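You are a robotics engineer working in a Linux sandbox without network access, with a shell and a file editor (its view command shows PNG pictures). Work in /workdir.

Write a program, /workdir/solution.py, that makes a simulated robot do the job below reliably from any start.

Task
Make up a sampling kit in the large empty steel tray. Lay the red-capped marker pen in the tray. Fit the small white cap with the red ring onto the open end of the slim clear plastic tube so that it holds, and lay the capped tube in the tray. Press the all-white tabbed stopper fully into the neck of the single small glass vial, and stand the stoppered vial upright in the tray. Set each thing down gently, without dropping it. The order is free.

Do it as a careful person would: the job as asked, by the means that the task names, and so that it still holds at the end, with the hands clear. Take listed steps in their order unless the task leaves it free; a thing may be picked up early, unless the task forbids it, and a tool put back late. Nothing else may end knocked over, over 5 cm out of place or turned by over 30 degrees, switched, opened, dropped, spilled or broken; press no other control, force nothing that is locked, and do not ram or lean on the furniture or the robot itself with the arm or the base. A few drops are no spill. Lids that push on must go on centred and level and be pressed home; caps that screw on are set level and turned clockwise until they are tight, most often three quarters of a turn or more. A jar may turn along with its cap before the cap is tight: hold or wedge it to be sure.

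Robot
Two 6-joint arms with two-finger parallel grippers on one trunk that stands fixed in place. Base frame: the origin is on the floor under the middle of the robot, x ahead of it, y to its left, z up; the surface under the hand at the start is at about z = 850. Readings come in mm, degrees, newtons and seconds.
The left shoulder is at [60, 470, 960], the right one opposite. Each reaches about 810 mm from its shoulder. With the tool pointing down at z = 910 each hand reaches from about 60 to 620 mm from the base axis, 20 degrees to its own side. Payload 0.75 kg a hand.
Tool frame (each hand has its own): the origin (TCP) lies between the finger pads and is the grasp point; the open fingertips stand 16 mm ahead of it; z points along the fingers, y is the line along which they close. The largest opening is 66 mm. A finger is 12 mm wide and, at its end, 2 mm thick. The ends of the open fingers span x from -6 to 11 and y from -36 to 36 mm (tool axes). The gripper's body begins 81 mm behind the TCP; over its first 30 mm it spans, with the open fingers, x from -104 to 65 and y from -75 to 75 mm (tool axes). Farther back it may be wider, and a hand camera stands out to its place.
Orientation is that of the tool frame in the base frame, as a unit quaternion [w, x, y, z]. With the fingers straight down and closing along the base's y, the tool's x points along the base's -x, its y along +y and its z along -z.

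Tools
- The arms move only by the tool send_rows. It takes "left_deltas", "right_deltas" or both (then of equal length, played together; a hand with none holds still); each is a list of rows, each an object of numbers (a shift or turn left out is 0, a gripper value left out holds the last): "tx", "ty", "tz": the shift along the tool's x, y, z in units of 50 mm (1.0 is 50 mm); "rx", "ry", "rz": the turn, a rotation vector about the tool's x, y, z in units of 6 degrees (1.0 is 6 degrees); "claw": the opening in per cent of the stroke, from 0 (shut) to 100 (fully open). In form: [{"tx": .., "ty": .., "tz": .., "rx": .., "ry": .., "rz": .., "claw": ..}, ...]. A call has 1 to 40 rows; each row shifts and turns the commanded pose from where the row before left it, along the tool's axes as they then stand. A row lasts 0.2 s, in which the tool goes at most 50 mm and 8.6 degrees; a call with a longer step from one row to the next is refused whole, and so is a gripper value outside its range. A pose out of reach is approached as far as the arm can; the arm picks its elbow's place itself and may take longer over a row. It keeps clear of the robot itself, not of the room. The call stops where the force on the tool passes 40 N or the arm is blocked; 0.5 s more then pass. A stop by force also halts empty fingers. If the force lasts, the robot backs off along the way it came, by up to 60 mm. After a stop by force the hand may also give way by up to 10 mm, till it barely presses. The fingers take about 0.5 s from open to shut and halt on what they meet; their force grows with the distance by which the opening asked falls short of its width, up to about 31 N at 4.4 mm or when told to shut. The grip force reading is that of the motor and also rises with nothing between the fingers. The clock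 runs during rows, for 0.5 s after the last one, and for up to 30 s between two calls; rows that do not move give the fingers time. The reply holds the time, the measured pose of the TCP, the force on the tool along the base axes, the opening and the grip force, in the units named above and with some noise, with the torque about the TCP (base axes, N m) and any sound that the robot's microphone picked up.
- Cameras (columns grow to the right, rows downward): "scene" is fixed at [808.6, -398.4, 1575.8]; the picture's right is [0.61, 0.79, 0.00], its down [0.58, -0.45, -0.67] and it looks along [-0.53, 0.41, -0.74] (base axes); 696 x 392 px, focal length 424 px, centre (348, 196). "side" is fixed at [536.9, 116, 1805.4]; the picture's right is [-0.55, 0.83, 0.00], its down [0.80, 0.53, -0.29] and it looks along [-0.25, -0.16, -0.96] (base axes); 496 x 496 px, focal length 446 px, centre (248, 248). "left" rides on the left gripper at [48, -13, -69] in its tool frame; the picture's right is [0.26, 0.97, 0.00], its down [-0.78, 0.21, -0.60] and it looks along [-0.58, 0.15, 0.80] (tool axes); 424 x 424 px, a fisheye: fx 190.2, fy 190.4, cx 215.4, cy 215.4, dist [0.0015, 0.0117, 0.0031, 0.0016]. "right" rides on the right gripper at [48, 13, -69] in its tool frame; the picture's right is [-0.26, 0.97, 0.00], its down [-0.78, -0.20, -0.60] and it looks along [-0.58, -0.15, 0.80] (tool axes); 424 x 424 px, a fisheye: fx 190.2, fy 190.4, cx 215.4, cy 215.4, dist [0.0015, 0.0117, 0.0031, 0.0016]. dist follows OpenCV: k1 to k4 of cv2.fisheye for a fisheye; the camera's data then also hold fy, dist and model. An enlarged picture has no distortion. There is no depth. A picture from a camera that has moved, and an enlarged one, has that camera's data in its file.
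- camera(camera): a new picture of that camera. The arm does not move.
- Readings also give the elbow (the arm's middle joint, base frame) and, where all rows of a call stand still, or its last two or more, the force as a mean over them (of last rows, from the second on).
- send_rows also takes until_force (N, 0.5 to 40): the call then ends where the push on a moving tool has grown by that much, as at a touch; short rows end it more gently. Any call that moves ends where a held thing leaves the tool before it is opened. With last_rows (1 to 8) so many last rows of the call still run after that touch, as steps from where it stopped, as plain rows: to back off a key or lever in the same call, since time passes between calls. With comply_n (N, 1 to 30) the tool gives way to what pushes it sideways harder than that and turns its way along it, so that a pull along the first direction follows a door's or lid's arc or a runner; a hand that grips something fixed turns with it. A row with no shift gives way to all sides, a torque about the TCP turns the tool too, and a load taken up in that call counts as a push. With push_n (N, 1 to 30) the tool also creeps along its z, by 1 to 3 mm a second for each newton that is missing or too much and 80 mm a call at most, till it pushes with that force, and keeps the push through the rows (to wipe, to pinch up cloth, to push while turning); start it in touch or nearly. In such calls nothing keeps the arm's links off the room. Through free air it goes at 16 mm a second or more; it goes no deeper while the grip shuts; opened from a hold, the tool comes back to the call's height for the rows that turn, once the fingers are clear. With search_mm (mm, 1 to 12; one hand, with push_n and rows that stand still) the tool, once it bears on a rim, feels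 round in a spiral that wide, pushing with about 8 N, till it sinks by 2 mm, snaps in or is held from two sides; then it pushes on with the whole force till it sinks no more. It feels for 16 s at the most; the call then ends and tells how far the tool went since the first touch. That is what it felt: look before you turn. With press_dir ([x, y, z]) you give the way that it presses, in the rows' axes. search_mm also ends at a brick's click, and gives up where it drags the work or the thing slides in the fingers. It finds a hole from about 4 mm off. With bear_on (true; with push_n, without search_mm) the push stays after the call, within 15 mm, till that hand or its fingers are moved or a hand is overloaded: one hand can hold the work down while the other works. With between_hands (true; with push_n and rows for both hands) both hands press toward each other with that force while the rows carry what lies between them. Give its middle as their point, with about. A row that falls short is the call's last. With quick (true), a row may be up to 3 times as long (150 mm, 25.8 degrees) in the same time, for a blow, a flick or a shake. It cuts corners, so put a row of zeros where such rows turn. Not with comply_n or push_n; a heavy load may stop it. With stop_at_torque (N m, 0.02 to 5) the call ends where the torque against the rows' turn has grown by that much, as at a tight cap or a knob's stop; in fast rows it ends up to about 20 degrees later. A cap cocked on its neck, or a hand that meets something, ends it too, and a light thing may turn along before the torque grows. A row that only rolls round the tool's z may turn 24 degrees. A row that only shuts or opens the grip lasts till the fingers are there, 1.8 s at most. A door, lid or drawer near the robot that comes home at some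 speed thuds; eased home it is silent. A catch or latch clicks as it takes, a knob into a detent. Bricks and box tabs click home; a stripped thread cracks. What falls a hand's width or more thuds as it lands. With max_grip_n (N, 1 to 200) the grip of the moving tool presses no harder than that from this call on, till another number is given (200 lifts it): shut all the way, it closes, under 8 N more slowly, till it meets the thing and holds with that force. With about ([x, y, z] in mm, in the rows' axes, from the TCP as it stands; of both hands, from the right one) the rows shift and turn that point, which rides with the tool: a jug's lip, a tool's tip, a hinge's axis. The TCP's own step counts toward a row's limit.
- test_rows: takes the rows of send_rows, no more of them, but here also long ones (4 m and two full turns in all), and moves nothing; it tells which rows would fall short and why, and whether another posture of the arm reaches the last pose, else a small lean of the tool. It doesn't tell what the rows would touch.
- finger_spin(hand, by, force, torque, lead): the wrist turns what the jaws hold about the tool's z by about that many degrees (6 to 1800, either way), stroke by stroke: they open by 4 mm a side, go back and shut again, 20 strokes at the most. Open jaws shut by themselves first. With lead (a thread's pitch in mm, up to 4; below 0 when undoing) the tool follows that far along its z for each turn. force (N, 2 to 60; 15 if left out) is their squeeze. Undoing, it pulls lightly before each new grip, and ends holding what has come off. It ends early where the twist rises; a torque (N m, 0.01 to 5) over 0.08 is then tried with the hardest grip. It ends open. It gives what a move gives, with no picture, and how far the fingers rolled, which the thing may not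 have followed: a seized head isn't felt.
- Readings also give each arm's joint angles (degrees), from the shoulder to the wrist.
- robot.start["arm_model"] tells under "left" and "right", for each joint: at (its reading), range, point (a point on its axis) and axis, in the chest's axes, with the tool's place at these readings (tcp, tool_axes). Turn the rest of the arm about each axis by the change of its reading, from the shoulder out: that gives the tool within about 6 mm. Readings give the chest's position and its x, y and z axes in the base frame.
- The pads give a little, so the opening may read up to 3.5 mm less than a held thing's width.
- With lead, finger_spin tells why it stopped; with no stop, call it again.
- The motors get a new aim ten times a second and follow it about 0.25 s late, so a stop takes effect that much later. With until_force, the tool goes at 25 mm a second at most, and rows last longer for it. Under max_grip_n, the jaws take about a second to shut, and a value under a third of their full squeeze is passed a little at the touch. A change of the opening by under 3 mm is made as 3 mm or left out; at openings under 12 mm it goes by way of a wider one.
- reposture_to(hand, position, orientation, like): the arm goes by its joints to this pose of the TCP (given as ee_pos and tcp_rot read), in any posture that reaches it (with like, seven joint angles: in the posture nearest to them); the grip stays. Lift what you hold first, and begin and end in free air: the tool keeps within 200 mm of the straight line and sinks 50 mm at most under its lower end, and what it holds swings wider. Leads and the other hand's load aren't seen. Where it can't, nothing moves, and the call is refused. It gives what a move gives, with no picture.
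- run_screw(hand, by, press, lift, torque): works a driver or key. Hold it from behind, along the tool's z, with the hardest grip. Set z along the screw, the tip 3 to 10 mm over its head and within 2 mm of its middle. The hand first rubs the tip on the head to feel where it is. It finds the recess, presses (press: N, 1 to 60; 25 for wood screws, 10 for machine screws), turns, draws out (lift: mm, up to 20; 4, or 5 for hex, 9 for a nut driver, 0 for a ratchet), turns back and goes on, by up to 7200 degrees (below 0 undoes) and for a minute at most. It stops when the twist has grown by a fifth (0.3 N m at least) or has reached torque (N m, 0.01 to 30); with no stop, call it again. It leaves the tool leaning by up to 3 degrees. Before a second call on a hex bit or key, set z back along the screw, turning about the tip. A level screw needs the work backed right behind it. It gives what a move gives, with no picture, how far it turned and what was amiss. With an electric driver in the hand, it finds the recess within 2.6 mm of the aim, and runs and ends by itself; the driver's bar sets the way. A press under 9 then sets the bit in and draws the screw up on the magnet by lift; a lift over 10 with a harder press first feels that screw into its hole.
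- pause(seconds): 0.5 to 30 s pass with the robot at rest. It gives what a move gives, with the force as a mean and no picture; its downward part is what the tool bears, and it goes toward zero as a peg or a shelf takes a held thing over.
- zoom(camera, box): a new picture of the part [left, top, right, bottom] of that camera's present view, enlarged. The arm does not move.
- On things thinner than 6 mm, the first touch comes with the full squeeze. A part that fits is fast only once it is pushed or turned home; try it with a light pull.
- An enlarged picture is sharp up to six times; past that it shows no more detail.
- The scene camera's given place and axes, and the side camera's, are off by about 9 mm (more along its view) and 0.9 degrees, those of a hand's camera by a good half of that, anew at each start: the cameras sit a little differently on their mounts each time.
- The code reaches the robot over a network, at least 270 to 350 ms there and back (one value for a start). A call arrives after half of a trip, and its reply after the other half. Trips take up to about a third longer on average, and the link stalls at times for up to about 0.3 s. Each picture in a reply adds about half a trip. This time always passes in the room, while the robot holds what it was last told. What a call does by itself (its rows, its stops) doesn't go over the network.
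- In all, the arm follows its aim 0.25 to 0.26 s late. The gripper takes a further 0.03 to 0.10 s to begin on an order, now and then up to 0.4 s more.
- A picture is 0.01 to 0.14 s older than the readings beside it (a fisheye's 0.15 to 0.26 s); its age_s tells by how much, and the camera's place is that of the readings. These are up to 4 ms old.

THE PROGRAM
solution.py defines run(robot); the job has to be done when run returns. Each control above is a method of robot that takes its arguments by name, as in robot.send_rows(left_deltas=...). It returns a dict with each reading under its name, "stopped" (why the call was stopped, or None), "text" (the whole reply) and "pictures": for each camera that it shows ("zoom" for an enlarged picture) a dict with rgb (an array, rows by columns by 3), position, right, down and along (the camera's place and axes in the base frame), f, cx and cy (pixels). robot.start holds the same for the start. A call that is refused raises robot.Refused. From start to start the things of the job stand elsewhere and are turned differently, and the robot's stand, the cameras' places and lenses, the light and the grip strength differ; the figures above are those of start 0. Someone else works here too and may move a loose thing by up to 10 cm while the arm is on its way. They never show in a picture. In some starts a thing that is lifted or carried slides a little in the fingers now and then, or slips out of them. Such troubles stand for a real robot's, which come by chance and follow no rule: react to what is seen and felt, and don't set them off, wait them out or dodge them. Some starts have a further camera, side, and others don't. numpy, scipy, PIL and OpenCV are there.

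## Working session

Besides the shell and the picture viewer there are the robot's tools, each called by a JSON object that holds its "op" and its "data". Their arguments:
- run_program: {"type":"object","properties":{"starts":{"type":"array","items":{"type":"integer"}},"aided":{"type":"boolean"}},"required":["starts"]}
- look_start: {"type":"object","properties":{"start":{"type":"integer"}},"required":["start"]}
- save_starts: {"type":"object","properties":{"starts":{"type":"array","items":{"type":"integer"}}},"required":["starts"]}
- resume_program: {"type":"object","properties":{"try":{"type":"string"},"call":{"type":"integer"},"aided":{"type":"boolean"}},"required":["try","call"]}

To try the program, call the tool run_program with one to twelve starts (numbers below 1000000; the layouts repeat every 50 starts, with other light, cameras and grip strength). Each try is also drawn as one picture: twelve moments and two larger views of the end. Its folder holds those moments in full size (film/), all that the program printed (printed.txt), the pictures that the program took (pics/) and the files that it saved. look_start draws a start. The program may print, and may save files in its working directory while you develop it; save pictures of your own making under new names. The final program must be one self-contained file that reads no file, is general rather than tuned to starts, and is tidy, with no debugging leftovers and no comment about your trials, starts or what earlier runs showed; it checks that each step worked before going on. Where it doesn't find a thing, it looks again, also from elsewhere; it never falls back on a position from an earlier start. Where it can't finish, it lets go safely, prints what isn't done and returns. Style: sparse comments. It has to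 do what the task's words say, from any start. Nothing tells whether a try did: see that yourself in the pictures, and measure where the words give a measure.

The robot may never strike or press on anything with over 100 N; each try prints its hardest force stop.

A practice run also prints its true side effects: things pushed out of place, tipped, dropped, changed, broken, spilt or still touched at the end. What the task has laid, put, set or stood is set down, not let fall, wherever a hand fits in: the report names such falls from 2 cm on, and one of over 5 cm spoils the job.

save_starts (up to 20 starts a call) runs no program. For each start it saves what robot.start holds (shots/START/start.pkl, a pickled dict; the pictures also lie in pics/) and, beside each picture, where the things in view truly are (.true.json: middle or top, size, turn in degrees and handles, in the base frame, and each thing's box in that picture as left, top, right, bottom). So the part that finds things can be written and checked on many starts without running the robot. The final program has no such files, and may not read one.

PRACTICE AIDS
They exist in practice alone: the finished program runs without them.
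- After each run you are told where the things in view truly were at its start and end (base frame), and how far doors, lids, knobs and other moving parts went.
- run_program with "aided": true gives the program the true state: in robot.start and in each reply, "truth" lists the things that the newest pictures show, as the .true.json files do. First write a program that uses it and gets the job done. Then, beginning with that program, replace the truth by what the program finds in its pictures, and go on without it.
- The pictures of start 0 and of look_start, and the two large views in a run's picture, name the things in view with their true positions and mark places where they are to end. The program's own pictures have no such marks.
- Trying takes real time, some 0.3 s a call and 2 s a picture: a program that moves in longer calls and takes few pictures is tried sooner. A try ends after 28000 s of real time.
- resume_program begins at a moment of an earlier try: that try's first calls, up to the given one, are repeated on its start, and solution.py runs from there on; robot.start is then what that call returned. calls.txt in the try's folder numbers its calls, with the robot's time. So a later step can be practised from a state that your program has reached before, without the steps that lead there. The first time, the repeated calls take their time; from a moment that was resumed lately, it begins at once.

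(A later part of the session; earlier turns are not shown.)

```bash
cd /workdir; cat src/60_things* src/50_cal*
```

```text
# Where the things are, and how they can be held.

SPINS = pose(axes=yawed(np.arange(0, 360, 12)))
REGION = grid([170, 680], [-400, 400], [BENCH])
ASKEW = pose([-2.2, 0, LIP - 1.1], turn([0, 43, 0]))
GLIMPSED, SEEN, FOUND = 0.3, 0.42, 0.5  # The support needed if half hidden, at a known place, and anywhere else.


def grips(heights, pitches, depth):
    """Hand poses in a thing's frame: the fingertips pass a point of its axis by depth, at a pitch to that axis."""
    height, pitch = grid(heights, [*pitches, *(-p for p in pitches if p)]).T
    return pose(np.outer(height, UP), turn(np.outer(pitch, [0, 1, 0])) @ DOWN) @ along(depth)


def resting(height, pitch=0, middle=0):
    return pose([0, 0, BENCH + height], turn([0, pitch, 0])) @ along(-middle)


def ground_colours(view, points):
    pixels = view.project(points * [1, 1, 0] + BENCH * UP)
    return view.sample(view.planes, pixels[None])[0][view.holds(pixels)]


class Thing:
    """Its place is None while it is held or lost. A thing that takes a part has a second shape, with the part on."""

    def __init__(self, name, shapes, rests=(), width=None, holds=None, spins=SPINS):
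        self.name, self.shapes, self.rests, self.width, self.grips, self.spins = name, shapes, rests, width, holds, spins
        self.place, self.joined, self.pressed, self.set_down = None, False, False, False

    @property
    def shape(self):
        return self.shapes[self.joined]

    @property
    def middle(self):
        return apply(self.place, self.shape.middle)

    @property
    def balls(self):
        return placed(self.place, self.shape.balls)

    @property
    def upright(self):
        return self.place[2, 2] > 0.9

    @property
    def rest(self):
        return min(self.rests, key=lambda rest: abs(rest[2, 2] - self.place[2, 2]))

    def grounded(self, place):
        """The place, brought to the height of the thing's rest."""
        return shifted(place, apply(self.rest - place, self.shape.middle) * UP) if self.rests else place

    def settle(self, place):
        """Takes this place, tilted as in the nearest of the thing's rests."""
        self.place, axis = place, place[:3, 2]
        if self.rests:
            level = unit([*axis[:2], 0]) * abs(self.rest[0, 2]) + self.rest[2, 2] * UP
            self.place = spun(place, turn_between(axis, level), self.middle)

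    def candidates(self, view, rests, taken, count=3):
        """The likeliest places of the thing in a wide view. Those on ground unlike the bench count for less."""
        shape, large = self.shape.from_afar, self.shape.radius > 40
        cell = min(100 if large else 60, (view.eye[2] - BENCH) / 6)
        spots = grid(np.arange(160 + cell / 2, 680, cell), np.arange(-400 + cell / 2, 400, cell), [0])
        turned = [pose(axes=yawed(yaw)) @ rest for rest in rests
                  for yaw in range(0, 360, 5 if large else 360 if abs(rest[2, 2]) > 0.99 else 20)]
        bench = np.median(ground_colours(view, grid(range(260, 560, 20), range(-300, 300, 20), [0])), 0)
        around = (shape.balls[0, 3] + 6) * SPINS[::3, :3, 0]

        def merit(item):
            colours = ground_colours(view, (placed(item[1], shape.balls)[:, None, :3] + around).reshape(-1, 3))
            odd = np.any(abs(colours - bench)[:, :2] > [0.8, 0.08], 1)
            return item[0] * (0.6 if 4 * odd.sum() > len(odd) else 1)

        guesses, found = shifted(np.array(turned), spots[:, None]).reshape(-1, 4, 4), []
        swept = sweep(view, shape, guesses, cell, 2.2 if large else 1, taken=taken)[:200]
        for _, place in sorted(swept, key=merit, reverse=True):
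            middle = apply(place, shape.middle)
            if len(found) < count and all(np.linalg.norm(middle - apply(p, shape.middle)) > 20 for p in found):
                found.append(place)
        return [fit(view, shape, place, [5, 5, 0.01, 0.01, 0.01, 4], (4, 3, 2)) for place in found]

    def match(self, view, shape, place, doubt, taken=()):
        """A doubt under 6 mm, as from close by with much hidden, leaves the height as it is."""
        cell, heights = 24 if doubt > 12 else 12, [-3, 0, 3] if 6 <= doubt <= 12 else [0]
        expected, slack = (place, 0.1) if doubt < 6 else (self.grounded(place), 2)
        steps = cell * np.arange(-round(doubt / cell), round(doubt / cell) + 1)
        yaws = [0] if self.upright and shape.radius < 40 else np.linspace(-1, 1, 9) * min(doubt / 2, 12)
        guesses = np.array([spun(expected, yawed(yaw), apply(expected, shape.middle)) for yaw in yaws])
        guesses = shifted(guesses, grid(steps, steps, heights)[:, None]).reshape(-1, 4, 4)
        found = sweep(view, shape, guesses, cell, cell / 24 + shape.radius / 120, taken=taken)
        return best_fit(view, shape, [place, *(guess for _, guess in found[:10])],
                        [doubt, doubt, slack, 0.5, 0.5, 4 + min(doubt / 4, 8)], expected=expected)

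    def locate(self, view, doubt, wide=0, taken=()):
        """Support and pose of the best match within doubt mm of the thing's place, or of a better one within wide."""
        near = self.match(view, self.shape, self.place, doubt)
        if not wide:
            return near
        far = self.match(view, self.shape, self.match(view, self.shape, self.place, wide, taken)[1], 8)
        return far if far[0] > near[0] + 0.08 else near

    def recognise(self, view, needed):
        """Whether the view supports the thing this well, with or without its part. If so, it is settled there."""
        found, whole = [self.match(view, shape, self.place, 8) for shape in self.shapes], self.shapes[-1]
        joined = bool(whole.part and found[1][0] > found[0][0] - 0.07
                      and support(view, whole.part, found[1][1] @ along(whole.seat)) > GLIMPSED)
        place = found[joined][1]
        if support(view, self.shapes[joined].from_afar, place) < needed:
            return False
        self.joined, self.pressed = joined, self.pressed and joined
        self.settle(place)
        return True


def find_tab(view, stopper):
    """The stopper's pose, turned about its axis to where the tab shows."""
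    return max(stopper @ pose(axes=yawed(np.arange(0, 360, 3))), key=lambda place: support(view, TAB, place))


def find_askew(view, vial):
    """The stopper's pose, if it is caught askew in the vial's neck."""
    score, place = best_fit(view, STOPPER, vial @ SPINS @ ASKEW, [1, 1, 1, 5, 5, 5], (12, 8, 6, 4, 3, 2))
    return place if score > FOUND else None


def things_of_the_job():
    across, above = (45, 60, 75, 90, 105, 120, 135), (0, 12, 24, 36, 48, 90)
    return [Thing('tray', [TRAY], [resting(0)], holds=grips([20], (0, 20, 40), 0)),
            Thing('marker', [MARKER], [resting(9, 90)], 18, grips((-42, -20, 0, 40), across, 4.5)),
            Thing('cap', [CAP], [resting(0), resting(8.5, 87, 14), resting(28, 180)], 18,
                  grips([19.5], (*above, 132, 144), 3)),
            Thing('vial', [VIAL, STOPPERED], [resting(0), resting(12, 90, 22)], 24,
                  grips([25], (0, 15, 30, 40, 50, 90), 6)),
            Thing('stopper', [STOPPER], [resting(0), resting(8, 73, 6), resting(0) @ ASKEW], 20, grips([13], above, 3),
                  SPINS[abs(SPINS[:, 0, 0]) > 0.8]),
            Thing('tube', [TUBE, CAPPED], [resting(9.6, 89, -52)], 17.7, grips((-70, -46, -22), across, 4.5))]


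# Calibration: the fingertips tell where a hand's camera sits, and looks at the tray tell the joints' errors.

CORNERS = np.array([(x, y, 20.5, 0) for x in (-100, 100) for y in (-60, 60)])


def learn_fingers(arm):
    view, shape = View(arm.view(arm.hand[:3, 3], 52).data, arm.mount), finger_outline(arm.width)
    guesses = pose(grid(range(-12, 13, 8), range(-12, 13, 8), range(-18, 19, 3)))
    score, place = best_fit(view, shape, [p for _, p in sweep(view, shape, guesses, 8, 0.7)[:6]],
                            [10] * 3 + [0.05] * 3, (10, 8, 6, 4, 3, 2))
    if score > 0.6:
        arm.mount = pose(-place[:3, 3]) @ arm.mount
    return score > 0.6


class Calibration:
    def __init__(self, arms, tray):
        self.arms, self.tray, self.seen = arms, tray, []
        self.doubt = np.concatenate([Arm.DOUBT, Arm.DOUBT, [20, 20, 2]])
        self.errors, self.spread = np.zeros(27), np.diag(self.doubt ** 2)
        self.solve()

    def tray_at(self, errors):
        return shifted(self.tray @ pose(axes=yawed(errors[26])), [*errors[24:26], 0])

    def relative(self, arm, joints, errors):
        """The tray in the camera's frame."""
        own = errors[:24].reshape(2, 12)[self.arms.index(arm)]
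        return inverse(arm.hand_at(joints, own) @ arm.mount) @ self.tray_at(errors)

    @staticmethod
    def offsets(relative, reference):
        """How far apart the corners show, in units of a sighting's scatter."""
        corners, others = placed(relative, CORNERS)[..., :3], placed(reference, CORNERS)[..., :3]
        distance = np.linalg.norm(others, axis=-1, keepdims=True)
        return ((unit(corners) - unit(others)) * distance / (0.6 + distance / 400)).reshape(-1, 12)

    def postures(self, arm, count=6000):
        """Joint angles from which the whole tray shows well."""
        place = RANDOM.uniform([220, -330, BENCH + 110], [560, 330, BENCH + 230], (count, 3))
        axes = turn(RANDOM.uniform(-50, 50, (count, 3)) * [1, 1, 0]) @ yawed(RANDOM.uniform(-180, 180, count)) @ DOWN
        hands = pose(place, axes)
        joints, balls = arm.joints_for(hands), placed(hands, hand_balls(STROKE))
        sight = (hands @ arm.mount)[:, :3, 3] - self.tray[:3, 3]
        joints = joints[arm.chain.allows(joints, 8) & ((balls[..., 2] - balls[..., 3]).min(1) > BENCH + 100)
                        & ((balls[..., 0] + balls[..., 3]).max(1) < 590)
                        & (unit(sight)[:, 2] > 0.6) & (np.linalg.norm(sight, axis=1) < 400)]
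        corners = placed(self.relative(arm, joints, self.errors), CORNERS * [1.1, 1.1, 1, 1])[..., :3]
        hidden = behind_fingers(apply(arm.mount, corners), arm.mount[:3, 3], STROKE)
        return joints[np.all((unit(corners)[..., 2] > 0.6) & (unit(corners)[..., 1] < 0.5) & ~hidden, 1)]

    def next_posture(self, arm):
        joints = self.postures(arm)
        relative = self.relative(arm, joints, self.errors)
        slopes = np.stack([10 * self.offsets(self.relative(arm, joints, self.errors + 0.1 * step), relative)
                           for step in np.eye(27)], -1)
        gain = np.linalg.slogdet(np.eye(12) + slopes @ self.spread @ np.swapaxes(slopes, 1, 2))[1]
        return joints[np.argmax(gain + RANDOM.uniform(0, 0.5, len(gain)))]

    def sight(self, arm, joints, picture, count):
        view = View(picture, np.eye(4), lambda p: behind_fingers(apply(arm.mount, p), arm.mount[:3, 3], STROKE))
        guesses = [self.relative(arm, joints, errors)
                   for errors in RANDOM.multivariate_normal(self.errors, 2 * self.spread, count)]
        found = [place for _, place in sweep(view, TRAY, guesses, 40, 2, level=False)[:8]]
        score, place = best_fit(view, TRAY, found, [15] * 3 + [6] * 3, (5, 4, 3, 3, 2, 2, 1.5))
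        return [(arm, joints, place)] if score > 0.5 else []

    def misses(self, errors):
        return np.vstack([self.offsets(self.relative(arm, joints, errors), place) for arm, joints, place in self.seen])

    def solve(self):
        def residuals(errors):
            off = self.misses(errors)
            return np.append(off / (1 + (off ** 2).sum(1, keepdims=True) / 30) ** 0.25, errors / self.doubt)

        if self.seen:
            result = least_squares(residuals, self.errors)
            self.errors, self.spread = result.x, inverse(result.jac.T @ result.jac)
        for arm, errors in zip(self.arms, self.errors[:24].reshape(2, 12)):
            arm.errors = errors

    def run(self):
        """Whether both arms' sightings agree on one tray."""
        pictures = []
        for arm in self.arms:
            for _ in range(10):
                if sum(entry[0] is arm for entry in self.seen) < 7:
                    arm.travel(arm.hand_at(self.next_posture(arm)), 100)
                    picture = arm.view().data
                    pictures.append((arm, arm.joints, picture))
                    self.seen += self.sight(*pictures[-1], 200)
                    self.solve()
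            arm.park()
        self.seen = [entry for taken in pictures for entry in self.sight(*taken, 10)]
        self.solve()
        agreed = [entry[0] for entry in self.seen] and np.linalg.norm(self.misses(self.errors), axis=1) < 5
        return all(sum(entry[0] is arm and good for entry, good in zip(self.seen, agreed)) >= 6 for arm in self.arms)
```

```bash
cd /workdir; cat src/10_geo* src/20_vis* src/30_sh*
```

```text
import cv2
import numpy as np
from scipy.ndimage import maximum_filter1d
from scipy.optimize import least_squares
from scipy.spatial.transform import Rotation

BENCH = 850.0
UP = np.array([0.0, 0.0, 1.0])
DOWN = np.diag([-1.0, 1.0, -1.0])
RANDOM = np.random.default_rng(0)


# Geometry: poses are 4 x 4 matrices, in mm and degrees.

def unit(v):
    v = np.asarray(v, float)
    return v / (np.linalg.norm(v, axis=-1, keepdims=True) + 1e-12)


def grid(*axes):
    return np.stack(np.meshgrid(*axes, indexing='ij'), -1).reshape(-1, len(axes))


def turn(vector):
    return Rotation.from_rotvec(np.asarray(vector, float), degrees=True).as_matrix()


def turn_of(matrix):
    return Rotation.from_matrix(matrix).as_rotvec(degrees=True)


def yawed(degrees):
    return turn(np.multiply.outer(degrees, UP))


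def turn_between(a, b):
    return turn(unit(np.cross(a, b)) * angle(a, b))


def angle(a, b):
    return np.degrees(np.arccos(np.clip(unit(a) @ unit(b), -1, 1)))


def heading(v):
    return np.degrees(np.arctan2(v[1], v[0]))


def pose(place=(0, 0, 0), axes=np.eye(3)):
    matrix = np.zeros(np.broadcast_shapes(np.shape(place)[:-1], np.shape(axes)[:-2]) + (4, 4))
    matrix[..., :3, :3], matrix[..., :3, 3], matrix[..., 3, 3] = axes, place, 1
    return matrix


def inverse(matrix):
    return np.linalg.inv(matrix)


def apply(matrix, points):
    return np.asarray(points, float) @ matrix[:3, :3].T + matrix[:3, 3]


def along(distance):
    return pose(np.multiply.outer(distance, UP))


def shifted(matrix, shift):
    return pose(shift) @ matrix


def spun(matrix, rotation, about):
    return pose(about - rotation @ about, rotation) @ matrix


# Seeing: outlines of known shapes are matched to the edges in a picture.

ANY, LIGHT, RED, MILKY = range(4)
BINS = 16
# From the logarithms of red, green and blue to lightness, redness and the bluish haze of clear plastic.
CUES = np.float32([[1 / 3, 1 / 3, 1 / 3], [0.5, -0.25, -0.25], [-0.3, -0.25, 0.69]])


def project(lens, place, points):
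    x, y, z = np.moveaxis((np.asarray(points, float) - place[:3, 3]) @ place[:3, :3], -1, 0)
    if 'dist' in lens:
        off = np.hypot(x, y) + 1e-9
        theta = np.arctan2(off, z)
        gain = theta * np.polyval([*lens['dist'][::-1], 1], theta ** 2) / off
    else:
        gain = 1 / np.maximum(z, 1)
    return np.stack([lens['cx'] + lens['f'] * gain * x - 0.5, lens['cy'] + lens['f'] * gain * y - 0.5], -1)


def given_place(picture):
    u, _, v = np.linalg.svd(np.column_stack([picture[k] for k in ('right', 'down', 'along')]))
    return pose(picture['position'], u @ v)


class View:
    def __init__(self, picture, place=None, hides=None):
        self.data, self.hides = picture, hides
        self.place = given_place(picture) if place is None else place
        self.eye = self.place[:3, 3]
        self.size = np.array(picture['rgb'].shape[1::-1])
        self.planes = np.log(cv2.GaussianBlur(picture['rgb'].astype(np.float32), (0, 0), 0.7) + 20) @ CUES.T
        smooth = cv2.GaussianBlur(self.planes, (0, 0), 0.8)
        self.dx, self.dy = (cv2.Sobel(smooth, -1, *order, scale=0.125) for order in ((1, 0), (0, 1)))
        light, _, milky = np.percentile(np.hypot(self.dx, self.dy), 30, axis=(0, 1))
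        self.grain = np.float32([light, light, np.hypot(light, 0.0035), 0.7 * milky]).clip([0.0015] * 3 + [0.0004])
        self.maps = {}

    def project(self, points):
        return project(self.data, self.place, points)

    def ray(self, pixel):
        d = self.data
        x, y = (pixel[0] + 0.5 - d['cx']) / d['f'], (pixel[1] + 0.5 - d['cy']) / d['f']
        theta = off = np.hypot(x, y) + 1e-9
        if 'dist' not in d:
            return unit(self.place[:3, :3] @ [x, y, 1])
        for _ in range(4):
            theta = off / np.polyval([*d['dist'][::-1], 1], theta ** 2)
        return unit(self.place[:3, :3] @ [x, y, off / np.tan(theta)])

    def scale(self, point):
        """Pixels per mm at a point."""
        return self.data['f'] / np.linalg.norm(point - self.eye, axis=-1)

    def holds(self, pixels, margin=2):
        if 'dist' in self.data:
            return np.linalg.norm(pixels - (self.size - 1) / 2, axis=-1) < self.size[1] / 2 - 3 - margin
        return np.all((pixels >= margin) & (pixels < self.size - 1 - margin), axis=-1)

    def sample(self, image, pixels):
        flat = pixels.reshape(-1, pixels.shape[-2], 2).astype(np.float32)
        values = cv2.remap(image, flat, None, cv2.INTER_LINEAR, borderMode=cv2.BORDER_REPLICATE)
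        return values.reshape(pixels.shape[:-1] + image.shape[2:])

    def edge_maps(self, stride):
        """For each cue and direction, how much more edge lies at a place than round about it, up to 127."""
        if stride not in self.maps:
            power = self.dx ** 2 + self.dy ** 2
            floor = (5 * self.grain) ** 2
            maps = np.zeros((4, BINS, *(-(-self.size[::-1] // stride))), np.int8)
            spread = np.ones((2 * (stride // 2) + 1,) * 2, np.uint8)
            for k in range(BINS):
                a = 2 * np.pi * k / BINS
                across = np.float32(np.cos(a)) * self.dx + np.float32(np.sin(a)) * self.dy
                shares = [(across ** 2).sum(2) / (power.sum(2) + floor[ANY]),
                          *(across.clip(0) ** 2 / (power + floor[1:])).transpose(2, 0, 1)]
                for cue, share in enumerate(shares):
                    pooled = cv2.dilate(share ** 3, spread)[::stride, ::stride]
                    maps[cue, k] = np.rint(127 * (cv2.GaussianBlur(pooled, (0, 0), 0.6) - cv2.blur(pooled, (17, 17))))
            self.maps[stride] = maps.reshape(4 * BINS, *maps.shape[2:])
        return self.maps[stride]


class Shape:
    """Edges of a body about its z axis: rings (r, z), walls (r0, z0, r1, z1) and wires (corners).

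    Each may end in a cue: LIGHT, RED or MILKY, and the way in which that grows, as (outward, upward) or, for a
    wire, as a vector. Solids (r, z0, z1) hide what lies behind them.
    """

    def __init__(self, rings=(), walls=(), wires=(), solids=(), balls=(), step=1.5):
        self.rings, self.walls, self.wires, self.solids = rings, walls, wires, solids
        self.balls, self.step, self.from_afar, self.part, self.seat = np.array(balls, float), step, self, None, 0
        rows = []
        for r, z, *cue in rings:
            a = np.linspace(0, 2 * np.pi, max(8, int(2 * np.pi * r / step)), endpoint=False)
            out = np.column_stack([np.cos(a), np.sin(a), 0 * a])
            kind, dr, dz = cue or (ANY, 0, 0)
            rows.append(np.column_stack([r * out + z * UP, np.cross(UP, out), dr * out + dz * UP, kind + 0 * a]))
        for corners, *cue in wires:
            rows += [self.line(a, b, *cue) for a, b in zip(corners, corners[1:])]
        self.rows = np.vstack(rows)
        low, high = self.rows[:, :3].min(0), self.rows[:, :3].max(0)
        self.middle, self.radius = (low + high) / 2, np.linalg.norm(high - low) / 2

    def with_part(self, part, seat):
        whole = Shape(self.rings + [(r, z + seat, *cue) for r, z, *cue in part.rings],
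                      self.walls + [(r0, z0 + seat, r1, z1 + seat, *cue) for r0, z0, r1, z1, *cue in part.walls],
                      self.wires, self.solids + [(r, z0 + seat, z1 + seat) for r, z0, z1 in part.solids],
                      [*self.balls, *(part.balls + [0, 0, seat, 0])], self.step)
        whole.part, whole.seat = part, seat
        return whole

    def line(self, a, b, kind=ANY, toward=(0, 0, 0)):
        a, b = np.asarray(a, float), np.asarray(b, float)
        length = np.sqrt((b - a) @ (b - a))
        count = min(max(1, round(length / self.step)), 30)
        rows = np.empty((count, 10))
        rows[:, :3] = a + (np.arange(count)[:, None] + 0.5) / count * (b - a)
        rows[:, 3:] = *(b - a) / length, *toward, kind
        return rows

    def edges(self, eye):
        """Rows of point, tangent, way of the cue and kind of the cue, for what shows from the eye."""
        rows = [self.rows]
        for r0, z0, r1, z1, *cue in self.walls:
            kind, dr = cue or (ANY, 0)
            cosine = (r0 + (r1 - r0) * (eye[2] - z0) / (z1 - z0)) / max(np.hypot(eye[0], eye[1]), 1e-6)
            for side in (-1, 1) if abs(cosine) < 0.9 else ():
                a = np.arctan2(eye[1], eye[0]) + side * np.arccos(cosine)
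                out = np.array([np.cos(a), np.sin(a), 0])
                rows.append(self.line(r0 * out + z0 * UP, r1 * out + z1 * UP, kind, dr * out))
        rows = np.vstack(rows)
        return rows[~self.hides(rows[:, :3], eye)]

    def distance(self, points):
        (*_, low, radius), (*_, high, _) = self.balls[[0, -1]]
        return np.linalg.norm(points - points[..., 2:].clip(low, high) * UP, axis=-1) - radius

    def hides(self, points, eye, margin=-0.02):
        rays = eye - points
        rise = np.where(abs(rays[:, 2]) < 1e-6, 1e-6, rays[:, 2])
        nearest = -np.sum(points[:, :2] * rays[:, :2], 1) / (np.sum(rays[:, :2] ** 2, 1) + 1e-9)
        hidden = np.zeros(len(points), bool)
        for r, z0, z1 in self.solids:
            a, b = np.sort([(z0 - margin - points[:, 2]) / rise, (z1 + margin - points[:, 2]) / rise], 0)
            s = np.clip(nearest, np.maximum(a, 0), b)
            hidden |= (b > 0) & (np.linalg.norm(points[:, :2] + s[:, None] * rays[:, :2], axis=1) < r + margin)
        return hidden


def outline(view, shape, place):
    """The shape's edge points that the view can show, with their pixels, normals in the picture and cues."""
    rows = shape.edges((view.eye - place[:3, 3]) @ place[:3, :3])
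    if view.hides:
        rows = rows[~view.hides(apply(place, rows[:, :3]))]
    points = apply(place, [rows[:, :3], rows[:, :3] + 0.1 * rows[:, 3:6], rows[:, :3] + 0.1 * rows[:, 6:9]])
    pixels, ahead, toward = view.project(points)
    normals = unit(ahead - pixels)[:, ::-1] * [1, -1]
    normals[np.sum(normals * (toward - pixels), 1) < 0] *= -1
    return points[0], pixels, normals, rows[:, 9].astype(int)


def sweep(view, shape, guesses, cell, grain, level=True, taken=()):
    """Slides each guess over its own square, cell mm wide, past the balls taken. Gives (score, pose), best first."""
    found = []
    middles = (np.asarray(guesses) @ [*shape.middle, 1])[:, :3]
    inside = view.holds(view.project(middles), -0.5 * cell * view.scale(middles.mean(0)))
    if not inside.any():
        return found
    scales = view.scale(middles[inside])
    stride = max(1, round(grain * np.median(scales)))
    half = int(np.ceil(0.7 * cell * scales.max() / stride))
    maps = np.pad(view.edge_maps(stride), ((0, 0), (2 * half, 2 * half), (2 * half, 2 * half)))
    free = np.ones(maps.shape[1:], np.int8)
    for *centre, radius in taken:
        pixel = np.round(view.project(centre) / stride + 2 * half).clip(-1e4, 1e4).astype(int)
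        cv2.circle(free, pixel.tolist(), round((radius + 5) * view.scale(centre) / stride), 0, -1)
    maps *= free
    windows = np.lib.stride_tricks.sliding_window_view(maps, (2 * half + 1,) * 2, axis=(1, 2))
    for guess, middle in zip(np.asarray(guesses)[inside], middles[inside]):
        _, pixels, normals, cues = outline(view, shape, guess)
        u, v = np.round(pixels / stride).astype(int).T + half
        keep = (u >= 0) & (v >= 0) & (u < windows.shape[2]) & (v < windows.shape[1])
        if keep.sum() < 12:
            continue
        bins = np.round(np.arctan2(normals[:, 1], normals[:, 0]) * BINS / (2 * np.pi)).astype(int) % BINS
        sides = np.linalg.svd(pixels[keep] - pixels[keep].mean(0), full_matrices=False)[0].T * keep.sum() ** 0.5
        total, *lopsided = np.tensordot(np.vstack([keep[keep], sides]).astype(np.float32),
                                        windows[(cues * BINS + bins)[keep], v[keep], u[keep]], 1)
        score = (total - 0.5 * np.hypot(*lopsided)) / (len(u) + 10) / 127
        row, column = np.unravel_index(score.argmax(), score.shape)
        ray = view.ray(view.project(middle) + stride * np.array([column - half, row - half]))
        if level:
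            moved = shifted(guess, view.eye + ray * (middle[2] - view.eye[2]) / ray[2] - middle)
        else:
            moved = spun(guess, turn_between(middle - view.eye, ray), view.eye)
        found.append((float(score.max()), moved))
    return sorted(found, key=lambda item: -item[0])


def nearest_edges(view, pixels, normals, cues, reach):
    """How far along each normal the best edge lies, and how sure it is."""
    steps = np.arange(-reach - 1.25, reach + 1.26, 0.5)
    tangents = normals[:, ::-1] * [1, -1]
    spots = (pixels[:, None, None] + np.linspace(-2.5, 2.5, 5)[:, None, None] * tangents[:, None, None]
             + steps[:, None] * normals[:, None, None])
    profile = view.sample(view.planes, spots).mean(1)
    rise = (profile[:, 3:] - profile[:, :-3]) / 1.5
    steps = (steps[3:] + steps[:-3]) / 2
    slope = np.choose(cues[:, None], [np.linalg.norm(rise, axis=2), *rise.transpose(2, 0, 1)]).clip(0)
    peak = (slope[:, 1:-1] >= slope[:, 2:]) & (slope[:, 1:-1] >= slope[:, :-2])
    sure = slope ** 2 / (slope ** 2 + (4 * view.grain[cues, None]) ** 2)
    merit = peak * (sure * slope ** 0.3)[:, 1:-1] / (1 + (steps[1:-1] / reach) ** 2)
    rows, best = np.arange(len(pixels)), merit.argmax(1) + 1
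    low, mid, high = slope[rows, best - 1], slope[rows, best], slope[rows, best + 1]
    offset = steps[best] + 0.25 * np.clip((high - low) / (2 * mid - low - high + 1e-9), -1, 1)
    return offset, sure[rows, best] * (merit.max(1) > 0) * view.holds(pixels)


def support(view, shape, place):
    """The share of the outline that lies on edges. Part of it may be hidden or outside the picture."""
    _, pixels, normals, cues = outline(view, shape, place)
    if len(pixels) < 12:
        return 0.0
    offset, sure = nearest_edges(view, pixels, normals, cues, 2.5)
    count = max(view.holds(pixels).sum(), len(pixels) / 2, len(shape.rows) / 3)
    return float(sure @ np.exp(-(offset / 1.5) ** 2) / count)


def astray(shape, place, start):
    return np.append(apply(place - start, shape.middle), turn_of(place[:3, :3] @ start[:3, :3].T))


def fit(view, shape, place, doubt, reaches=(6, 5, 4, 3, 2, 2)):
    """Refines a pose that may be off by doubt: along the three axes in mm, then about them in degrees."""
    stiffness, start = 1 / np.square(doubt), place
    for reach in reaches:
        points, pixels, normals, cues = outline(view, shape, place)
        if view.holds(pixels).sum() < 12:
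            break
        offset, sure = nearest_edges(view, pixels, normals, cues, reach)
        middle = apply(place, shape.middle)
        moves = [points + 0.1 * axis for axis in np.eye(3)]
        moves += [points + np.radians(0.1) * np.cross(axis, points - middle) for axis in np.eye(3)]
        slopes = np.sum((view.project(moves) - pixels) * normals, 2).T / 0.1
        change, pull = np.zeros(6), stiffness * astray(shape, place, start)
        for width in (reach, reach / 1.5, reach / 2, reach / 2):
            weight = 0.25 * sure / (1 + ((offset - slopes @ change) / width) ** 2) ** 2
            change = np.linalg.solve(slopes.T * weight @ slopes + np.diag(stiffness), slopes.T * weight @ offset - pull)
        place = shifted(spun(place, turn(change[3:]), middle), change[:3])
    return place


def best_fit(view, shape, places, doubt, reaches=(6, 5, 4, 3, 2, 2), expected=None):
    """Support and pose of the best of the fits from these poses. Those near an expected pose are favoured."""
    def merit(item):
        off = 0 if expected is None else astray(shape, item[1], expected) / doubt
        return item[0] - 0.04 * np.log1p(np.sum(np.square(off)))

    fits = [fit(view, shape, place, doubt, reaches) for place in places]
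    return max(((support(view, shape, place), place) for place in fits), key=merit, default=(0, None))


def enlarged(robot, camera, lens, place, point, radius):
    size = np.array(lens['rgb'].shape[1::-1])
    half = np.clip(lens['f'] * np.arctan2(radius, np.linalg.norm(point - place[:3, 3])), size[1] / 12, size[1] / 2)
    middle = np.clip(project(lens, place, point), half, size - half)
    return robot.zoom(camera=camera, box=[round(v) for v in (*middle - half, *middle + half)])['pictures']['zoom']


def mosaic(robot, camera, region):
    """One picture, enlarged three times, of all that a fixed camera shows of a region."""
    lens = robot.start['pictures'][camera]
    size = np.array(lens['rgb'].shape[1::-1])
    pixels = project(lens, given_place(lens), region)
    low = pixels.min(0).clip(0, size - size // 3).astype(int)
    high = (pixels.max(0) - size // 3).clip(low, size - size // 3).astype(int)
    whole = 3 * (high - low + size // 3)
    cx, cy = 3 * ([lens['cx'], lens['cy']] - low)
    total = np.zeros((*whole[::-1], 4), np.float32)
    fade = np.outer(*(np.minimum(np.arange(1, n + 1), np.arange(n, 0, -1)).clip(0, 30) for n in size[::-1]))
    for corner in grid(*map(np.linspace, low, high, np.ceil((high - low) / (size / 3 - 10)).astype(int) + 1)):
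        tile = robot.zoom(camera=camera, box=[int(v) for v in (*corner, *corner + size // 3)])['pictures']['zoom']
        gain = 3 * lens['f'] / tile['f']
        warp = np.array([[gain, 0, cx - gain * tile['cx']], [0, gain, cy - gain * tile['cy']]])
        total += cv2.warpAffine(np.dstack([tile['rgb'] * fade[..., None], fade]).astype(np.float32), warp, whole.tolist())
    return {**lens, 'rgb': total[..., :3] / (total[..., 3:] + 1e-6), 'f': 3 * lens['f'], 'cx': cx, 'cy': cy}


# The things of the job. The z axis of each is its long axis; standing things start at their foot.

def rim(length, width, radius, z, inward):
    """The sides of a rounded rectangle, lighter on the inside or on the outside."""
    corners = []
    for k, (sx, sy) in enumerate(((1, 1), (-1, 1), (-1, -1), (1, -1))):
        a = np.radians(90 * k + np.linspace(0, 90, 4))
        corners += [(sx * (length / 2 - radius) + radius * c, sy * (width / 2 - radius) + radius * s, z)
                    for c, s in zip(np.cos(a), np.sin(a))]
    return [([a, b], LIGHT, inward * unit(np.cross(UP, np.subtract(b, a))))
            for a, b in zip(corners, corners[1:] + corners[:1])]


def beads(radius, low, high):
    return [(0, 0, z, radius) for z in np.linspace(low, high, int((high - low) / 8) + 2)]


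def clear_tube(cue):
    wings = [([(x, s * 9.5, -1), (x, s * 14.8, -1)], cue, (-x / 5.5, 0, 0)) for s in (-1, 1) for x in (-5.5, 5.5)]
    wings += [([(-5.5, s * 14.8, -1), (5.5, s * 14.8, -1)], cue, (0, -s, 0)) for s in (-1, 1)]
    return Shape(
        rings=[(10.5, 0, cue, -1, -1), (10.5, -2, cue, -1, 1), (8.6, -91.5, cue, -1, 0.5)], wires=wings,
        walls=[(8.85, -91, 8.85, -2, cue, -1), (2, -104, 2.2, -94, cue, -1)],
        solids=[(10.5, -2, 0), (8.6, -91.5, -2), (2, -104, -91.5)], balls=beads(9, -95, -5))


def white_stopper(cue):
    return Shape(rings=[(6.25, 0.2), (9.72, 12.4), (9.62, 13.7, cue, -1, 0), (3.75, 13.7)], walls=[(6.3, 0.5, 7, 12.4)],
                 solids=[(6.25, 0, 12.4), (9.72, 12.4, 13.4), (9.62, 13.4, 13.7)], balls=beads(10, 10, 12), step=1)


class Dish(Shape):
    def distance(self, points):
        beyond = abs(points[..., :2]) - [88, 48]
        to_wall = np.linalg.norm(beyond.clip(0), axis=-1) + beyond.max(-1).clip(None, 0) - 13
        return np.hypot(to_wall, (points[..., 2] - 19).clip(0)) - 3

    def hides(self, points, eye):
        at_rim = points + (eye - points) * (20.5 - points[:, 2:]) / (eye[2] - points[:, 2:])
        return (points[:, 2] < 10) & np.any(abs(at_rim[:, :2]) > [97, 57], 1)


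TRAY = Dish(
    wires=rim(206, 126, 15, 20.5, 1) + rim(197, 117, 10.5, 20.5, -1) + rim(196, 116, 10, 2.5, 1),
    balls=[(x, y, z, 3) for x, y in Shape(wires=rim(202, 122, 13, 0, 1), step=7).rows[:, :2] for z in (10, 19)], step=4)
MARKER = Shape(
    rings=[(8.45, -67.2, RED, 0, 1), (8.45, -59.2, RED, 0, -1), (8.7, 20.3, RED, 0, 1), (6.5, 67.3, RED, 0, -1)],
    walls=[(8.45, -67.2, 8.45, -59.2, RED, -1), (8.45, -59.2, 8.45, 18.5), (8.7, 20.3, 8.7, 62.5, RED, -1)],
    solids=[(8.45, -67.2, 20.3), (8.7, 20.3, 62.5), (6.5, 62.5, 67.3)], balls=beads(9, -60, 60), step=2.5)
TUBE = clear_tube(ANY)
TUBE.from_afar = clear_tube(MILKY)
MOUTH = Shape(rings=[(10.5, 0, MILKY, -1, 0), (8.85, -0.5, MILKY, 1, 0)], balls=beads(9, -9, -5), step=1)
CAP = Shape(
    rings=[(7.3, 0.2), (8.1, 6.3), (9, 14.8, RED, 0, 1), (8.41, 23.3, RED, 0, -1), (8.4, 27), (2, 28, LIGHT, 1, 0)],
    walls=[(7.3, 0.5, 7.3, 6.3), (8.1, 6.3, 8.1, 14.8), (9, 14.8, 9, 22.8, RED, -1), (8.4, 23.3, 8.4, 27)],
    solids=[(7.3, 0, 6.3), (8.1, 6.3, 14.8), (9, 14.8, 22.8), (8.4, 22.8, 27)], balls=beads(9, 9, 20), step=1)
STOPPER = white_stopper(ANY)
STOPPER.from_afar = white_stopper(LIGHT)
TAB = Shape(wires=[([(6.4, -3.7, 19.5), (10, -3.7, 19.5), (10, 3.7, 19.5), (6.4, 3.7, 19.5), (6.4, -3.7, 19.5)],),
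                   ([(6.4, -3.7, 13.7), (6.4, 3.7, 13.7)],),
                   *(([(x, y, 13.7), (x, y, 19.5)],) for x in (6.4, 10) for y in (-3.7, 3.7))], step=0.5)
VIAL = Shape(
    rings=[(12, 1), (10, 41.5), (10, 44.3), (8.5, 44.8, LIGHT, 1, 0), (7.5, 44.8, LIGHT, -1, 0)],
    walls=[(12, 2, 12, 32)], solids=[(12, 1, 32), (10, 41.5, 44.3)], balls=beads(12, 12, 35), step=1)
CAP_SEAT, STOPPER_SEAT, LIP = -7.0, 32.6, 45.0
CAPPED, STOPPERED = TUBE.with_part(CAP, CAP_SEAT), VIAL.with_part(STOPPER, STOPPER_SEAT)


def finger_outline(width):
    wires = []
    for s in (-1, 1):
        y = s * width / 2
        a, b, c, d, e = (10.3, y + s * 12.7, -26), (4.95, y + s * 1.57, 0), (4.95, y, 0), (-4.95, y, 0), \
            (-11.5, y + s * 1.72, -20)
        wires += [([a, b], LIGHT, (1, s, 0)), ([b, c], LIGHT, (0, 0, 1)), ([c, d], LIGHT, (0, -s, 0.3)),
                  ([d, e], LIGHT, (-1, -s, 0))]
    return Shape(wires=wires, step=1)


def hand_balls(width):
    fingers = [(x, s * (width / 2 + 1.6 + 0.43 * back), -back, 0.5) for s in (-1, 1)
               for back in (0, 7, 15, 25, 37, 50, 65, 80) for x in (5 + 0.2 * back, -5 - 0.33 * min(back, 45))]
    body = [(0, y, -115, 24) for y in (-52, -26, 0, 26, 52)]
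    return np.array(fingers + body + [(42, 0, -95, 24), (-82, 0, -122, 28), (-45, 0, -130, 22), (0, 0, -155, 45),
                                      (0, 0, -215, 42)])


def behind_fingers(points, eye, width):
    """Whether a finger, taken as a wedge, lies between the eye and each point, all in the hand's frame."""
    hidden = np.zeros(points.shape[:-1], bool)
    for s in (-1, 1):
        normals = np.array([(0, 0, 1), (0, -s, -0.086), (0, s, 0.43), (1, 0, 0.2), (-1, 0, 0.33)])
        limits = np.array([0, -width / 2, width / 2 + 1.6, 5, 5]) + 0.6
        room, rate = limits - normals @ eye, (points - eye) @ normals.T
        share = room / np.where(abs(rate) < 1e-9, 1e-9, rate)
        hidden |= np.where(rate < 0, share, 0).max(-1) < np.where(rate >= 0, share, 1).min(-1).clip(None, 1)
    return hidden


def placed(place, balls):
    """Balls (x, y, z, radius) as they lie for one pose or many."""
    centres = balls[:, :3] @ np.swapaxes(place[..., :3, :3], -1, -2) + place[..., None, :3, 3]
    return np.concatenate([centres, np.broadcast_to(balls[:, 3:], centres.shape[:-1] + (1,))], -1)
```

```bash
cd /workdir; cat tools/harness.py tools/d.py tools/build.py tools/sub.py; ls tools exp; ls
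```

```text
# ---- dev harness ----
import pickle,time,traceback
FULL={'mouth':'plastic reservoir tube','marker':'marker pen','tube':'plastic reservoir tube','cap':'red-ringed cap','stopper':'white tabbed stopper','vial':'empty glass vial','tray':'steel instrument tray'}
class Log:
    def __init__(s,robot):
        s.r=robot; s.start=robot.start; s.Refused=robot.Refused; s.log=[]; s.tag=None; s.truth={}; s.t=0; s.extra=[]
        s.add('start',{},robot.start)
    def add(s,n,k,r):
        d={a:b for a,b in r.items() if a!='pictures'}
        d['pics']={c:{a:b for a,b in p.items() if a!='rgb'} for c,p in r.get('pictures',{}).items()}
        s.t=r.get('t',s.t)
        for t in r.get('truth') or []:
            if 'centre' in t: s.truth[t['name']]=t
        s.log.append((n,k,d,s.tag))
        if r.get('stopped'): say('STOP',r['stopped'])
        for a in r:
            if a=='heard': say('SOUND',r[a])
    def __getattr__(s,n):
        if n.startswith('__'): raise AttributeError(n)
        def f(**k):
            r=getattr(s.r,n)(**k); s.add(n,k,r); return r
        return f
    def __reduce__(s): return (_getlog,())
    def save(s): pickle.dump(s.log,open('log.pkl','wb')); pickle.dump(s.extra,open('extra.pkl','wb'))
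LOG=None
def _getlog(): return LOG
def say(*a):
    with open('diag.txt','a') as f: print('#%d t%.0f'%(len(LOG.log)-1,LOG.t) if LOG else '',*a,file=f)
def record(kind,**k): LOG.extra.append(dict(kind=kind,call=len(LOG.log)-1,**k))
def err(thing,place):
    t=LOG.truth.get(FULL[thing.name])
    if not t or place is None: return ''
    m={'mouth':-52,'marker':0,'tube':-52,'cap':14,'stopper':10,'vial':22.4,'tray':11}[thing.name]
    return '%s tilt %.1f/%d'%((apply(place,[0,0,m])-t['centre']).round(1),angle(place[:3,2],UP),t['tilt'])
def wrap(cls,name):
    def deco(f):
        old=getattr(cls,name); setattr(cls,name,lambda *a,**k:f(old,*a,**k))
    return deco
_best=best_fit; FITS=[]
def best_fit(view,shape,*a,**k):
    r=_best(view,shape,*a,**k); FITS.append(r); del FITS[:-6]; return r
_view=Arm.view; CUR=[None]
def _v(s,*a,**k): CUR[0]=s; return _view(s,*a,**k)
Arm.view=_v
def note_look(tag,thing,prior,sc,p,a):
    arm=CUR[0]
    say('look',arm.side[0],thing.name,tag,'%.2f'%sc,'moved',(apply(p,thing.shape.middle)-apply(prior,thing.shape.middle)).round(1),'err',err(thing,p))
    record('look',name=thing.name,side=arm.side,hand=arm.hand,mount=arm.mount,width=arm.width,prior=prior,place=p,score=sc,args=a,truth=LOG.truth.get(FULL[thing.name]),shape=[n for n,v in globals().items() if v is thing.shape][0],held=arm.held if arm.load else None)
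@wrap(Thing,'locate')
def _(old,s,view,doubt,*a):
    r=old(s,view,doubt,*a)
    if a[:1]!=(36,): note_look('(%d)'%(a and a[0] or doubt),s,s.place,*r,(doubt,*a[:1]))
    return r
@wrap(Thing,'recognise')
def _(old,s,view,needed):
    prior=s.place; j=s.joined; r=old(s,view,needed); F=FITS[-len(s.shapes):]
    note_look('(rec'+''.join(':%.2f'%f[0] for f in F).replace('0.','.')+')',s,prior,*F[s.joined],('rec',))
    if j!=s.joined: say('JOINED',s.name,s.joined)
    return r
@wrap(Bench,'search')
def _(old,s,thing): say('search',thing.name); return old(s,thing)
@wrap(Bench,'see_held')
def _(old,s,arm,*a,**k):
    prior=arm.held; thing=arm.load; r=old(s,arm,*a,**k); near,far=FITS[-2:]; sc,p=far if arm.held is far[1] else near
    say('held',arm.side[0],thing.name,'w%.1f'%arm.width,'far%.2f'%far[0],'%.2f'%sc,'moved',(apply(p,thing.shape.middle)-apply(prior,thing.shape.middle)).round(1),turn_of(p[:3,:3]@prior[:3,:3].T).round(1),'err',err(thing,arm.hand@p),'FAR'*(p is far[1]),'kept'*(arm.held is prior))
    record('held',name=thing.name,side=arm.side,hand=arm.hand,mount=arm.mount,width=arm.width,prior=prior,place=p,score=sc,truth=LOG.truth.get(FULL[thing.name]),shape=[n for n,v in globals().items() if v is thing.shape][0]); return r
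_fingers=learn_fingers
def learn_fingers(arm):
    r=_fingers(arm); say('fingers',arm.side,'%.2f'%FITS[-1][0],FITS[-1][1][:3,3]); return r
@wrap(Calibration,'run')
def _(old,s):
    r=old(s); say('cal',r,len(s.seen),np.linalg.norm(s.misses(s.errors),axis=1).round(1),s.errors[24:]); return r
@wrap(Arm,'reach')
def _(old,s,goal,*a,**k):
    n=len(LOG.log); old(s,goal,*a,**k); record('reach',side=s.side,n=len(LOG.log)-n,off=s.hand[:3,3]-goal[:3,3],q=s.joints,k=k)
@wrap(Bench,'plan')
def _(old,s,thing,*a,**k):
    r=old(s,thing,*a,**k); d=lambda h: h is not None and '%s tilt %.0f'%(h[:3,3].round(),angle(h[:3,2],-UP))
    say('plan',thing.name,'%.1f'%r[0],r[1].side,r[2] is not None and d(thing.place@r[2]),'->',d(r[3]),r[4]); return r
@wrap(Arm,'sink')
def _(old,s,point,goal,force):
    n=len(LOG.extra); r=old(s,point,goal,force); E=[e for e in LOG.extra[n:] if e['kind']=='sink']
    say('sink',s.side[0],force,'left %.1f'%r,'n',len(E),'miss',E[-1]['miss'][:2],'max %.1f'%max(np.linalg.norm(e['miss'][:2]) for e in E[len(E)//2:]),'push %.1f'%E[-1]['push'],E[-1]['force'].round(1)); return r
@wrap(Job,'meeting')
def _(old,s,holder,fitter):
    r=old(s,holder,fitter); say('meeting',holder.side,r[0][:3,3],'tilt %.0f'%angle(r[1][:3,2],-UP),'cam up' if r[1][2,0]>0 else 'cam down',holder.joints_for(r[1]).round(),fitter.joints_for(r[2]).round()); return r
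@wrap(Job,'left_to_do')
def _(old,s):
    r=old(s); k=6-len(r)
    if getattr(s,'_k',None)!=k: s._k=k; say('STEP',list(r)[:1]); checkpoint(freeze(s),str(k))
    return r
def checkpoint(state,name):
    pickle.dump(state,open(f'state_{name}.pkl','wb')); say('CHECKPOINT',name)
def freeze(b):
    return dict(things={t.name:t.place for t in b.things},joined={t.name:t.joined for t in b.things},down={t.name:t.set_down for t in b.things},pressed={t.name:t.pressed for t in b.things},start={k:v for k,v in b.robot.start.items()},truth=LOG.truth,
        arms=[dict(errors=a.errors,mount=a.mount,held=a.held,load=a.load and a.load.name,joints=a.joints,width=a.width,beside=a.beside) for a in b.arms])
def thaw(cls,robot,file):
    d=pickle.load(open(file,'rb')); robot.start=d['start']; b=cls(robot); b.calibrated=True; LOG.truth={**d['truth'],**LOG.truth}
    for t in b.things: t.place=d['things'].get(t.name); t.joined=d.get('joined',{}).get(t.name,False); t.set_down=d.get('down',{}).get(t.name,False); t.pressed=d.get('pressed',{}).get(t.name,False)
    for a,s in zip(b.arms,d['arms']): a.__dict__.update(s); a.load=s['load'] and getattr(b,s['load'])
    return b
np.set_printoptions(precision=2,suppress=True,linewidth=200)
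_run=run
def run(robot):
    global LOG
    robot=LOG=Log(robot)
    try: _run(robot)
    except Exception: say(traceback.format_exc()); raise
    finally: robot.save(); say('end; cpu %.0f'%time.process_time())
import sys,re,glob
# brief diag
for run in [r for a in sys.argv[1:] for r in sorted(glob.glob('/workdir/runs/'+a+'*'))]:
    print('==',run[14:]); out=[]
    for l in open(run+'/diag.txt'):
        l=l.rstrip(); w=l.split()
        if not l.startswith('#'): print(l); continue
        k=w[2]
        if k in('look','held'):
            sc=float(re.search(r' (\d\.\d\d) moved',l).group(1)); m=re.search(r'err \[(.*?)\] tilt ([\d.]+)/(\d+)',l)
            mv=re.search(r'moved \[(.*?)\]',l); mv=max(abs(float(x)) for x in mv.group(1).split()) if mv else 0
            bad=sc<.44 or (k=='held' and mv>2.5) or 'FAR' in l or (m and max(abs(float(x)) for x in m.group(1).split())>15)
            if bad: print(re.sub(r' +',' ',l))
        elif k=='sink':
            if w[4] in('6','22','12'): print(' '.join(w[:1]+w[2:9]))
        elif k=='plan':
            if 'inf' in l: print(l)
        elif k=='CHECKPOINT' or (k=='fingers' and float(w[4])>.75) or (k=='search' and not out): pass
        elif k=='STEP': out.append(1); print(w[0],w[1],l[l.index('['):][:22],end=' ')
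        elif k=='cal': print(' '.join(w[:5]),'max',max(float(x) for x in re.search(r'\[(.*?)\]',l).group(1).split()))
        else: print(re.sub(r' +',' ',l))
import sys,glob
args=[a for a in sys.argv[1:] if not a.startswith('-')]
fs=sorted(glob.glob('/workdir/src/*.py'))+args
if '--final' not in sys.argv: fs.append('/workdir/tools/harness.py')
s=''.join(open(f).read() for f in fs)
import re
if '--final' in sys.argv: s=re.sub(r'(?m)^ *(say|record)\(.*\n','',s)
compile(s,'solution.py','exec'); open('/workdir/solution.py','w').write(s); print(len(s.splitlines()),'lines')
def sub(f,a,b):
    import glob
    f=glob.glob(f'/workdir/src/{f}*')[0] if '/' not in f else f
    s=open(f).read(); assert s.count(a)==1,(f,s.count(a),a); open(f,'w').write(s.replace(a,b))
def between(f,a,b,new):
    import glob
    p=glob.glob('/workdir/src/'+f+'*')[0]; s=open(p).read(); i=s.index(a); j=s.index(b,i) if b else len(s)
    open(p,'w').write(s[:i]+new+s[j:])
exp:
e1.py
e10.py
e11.py
e12.py
e13.py
e14.py
e15.py
e16.py
e17.py
e2.py
e3.py
e4.py
e5.py
e6.py
e7.py
e8.py
e9.py

tools:
an1.py
an2.py
an3.py
an4.py
an5.py
base.py
build.py
c1.py
d.py
dev.py
h1.py
harness.py
j1.py
j2.py
j3.py
j4.py
k1.py
k2.py
k3.py
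k4.py
kin.py
logw.py
m1.py
m2.py
m3.py
m4.py
m5.py
m6.py
meas.py
mont.py
n1.py
n2.py
n3.py
p1.py
s1.py
s2.py
s3.py
s4.py
s5.py
s5b.py
s6.py
s7.py
st.py
sub.py
t1.py
t10.py
t11.py
t12.py
t13.py
t14.py
t15.py
t16.py
t17.py
t18.py
t19.py
t2.py
t20.py
t21.py
t22.py
t23.py
t24.py
t25.py
t26.py
t27.py
t28.py
t29.py
t3.py
t30.py
t31.py
t4.py
t5.py
t6.py
t7.py
t8.py
t9.py
truth.py
v1.py
exp
pics
runs
shots
solution.py
src
start0
tools
v
```

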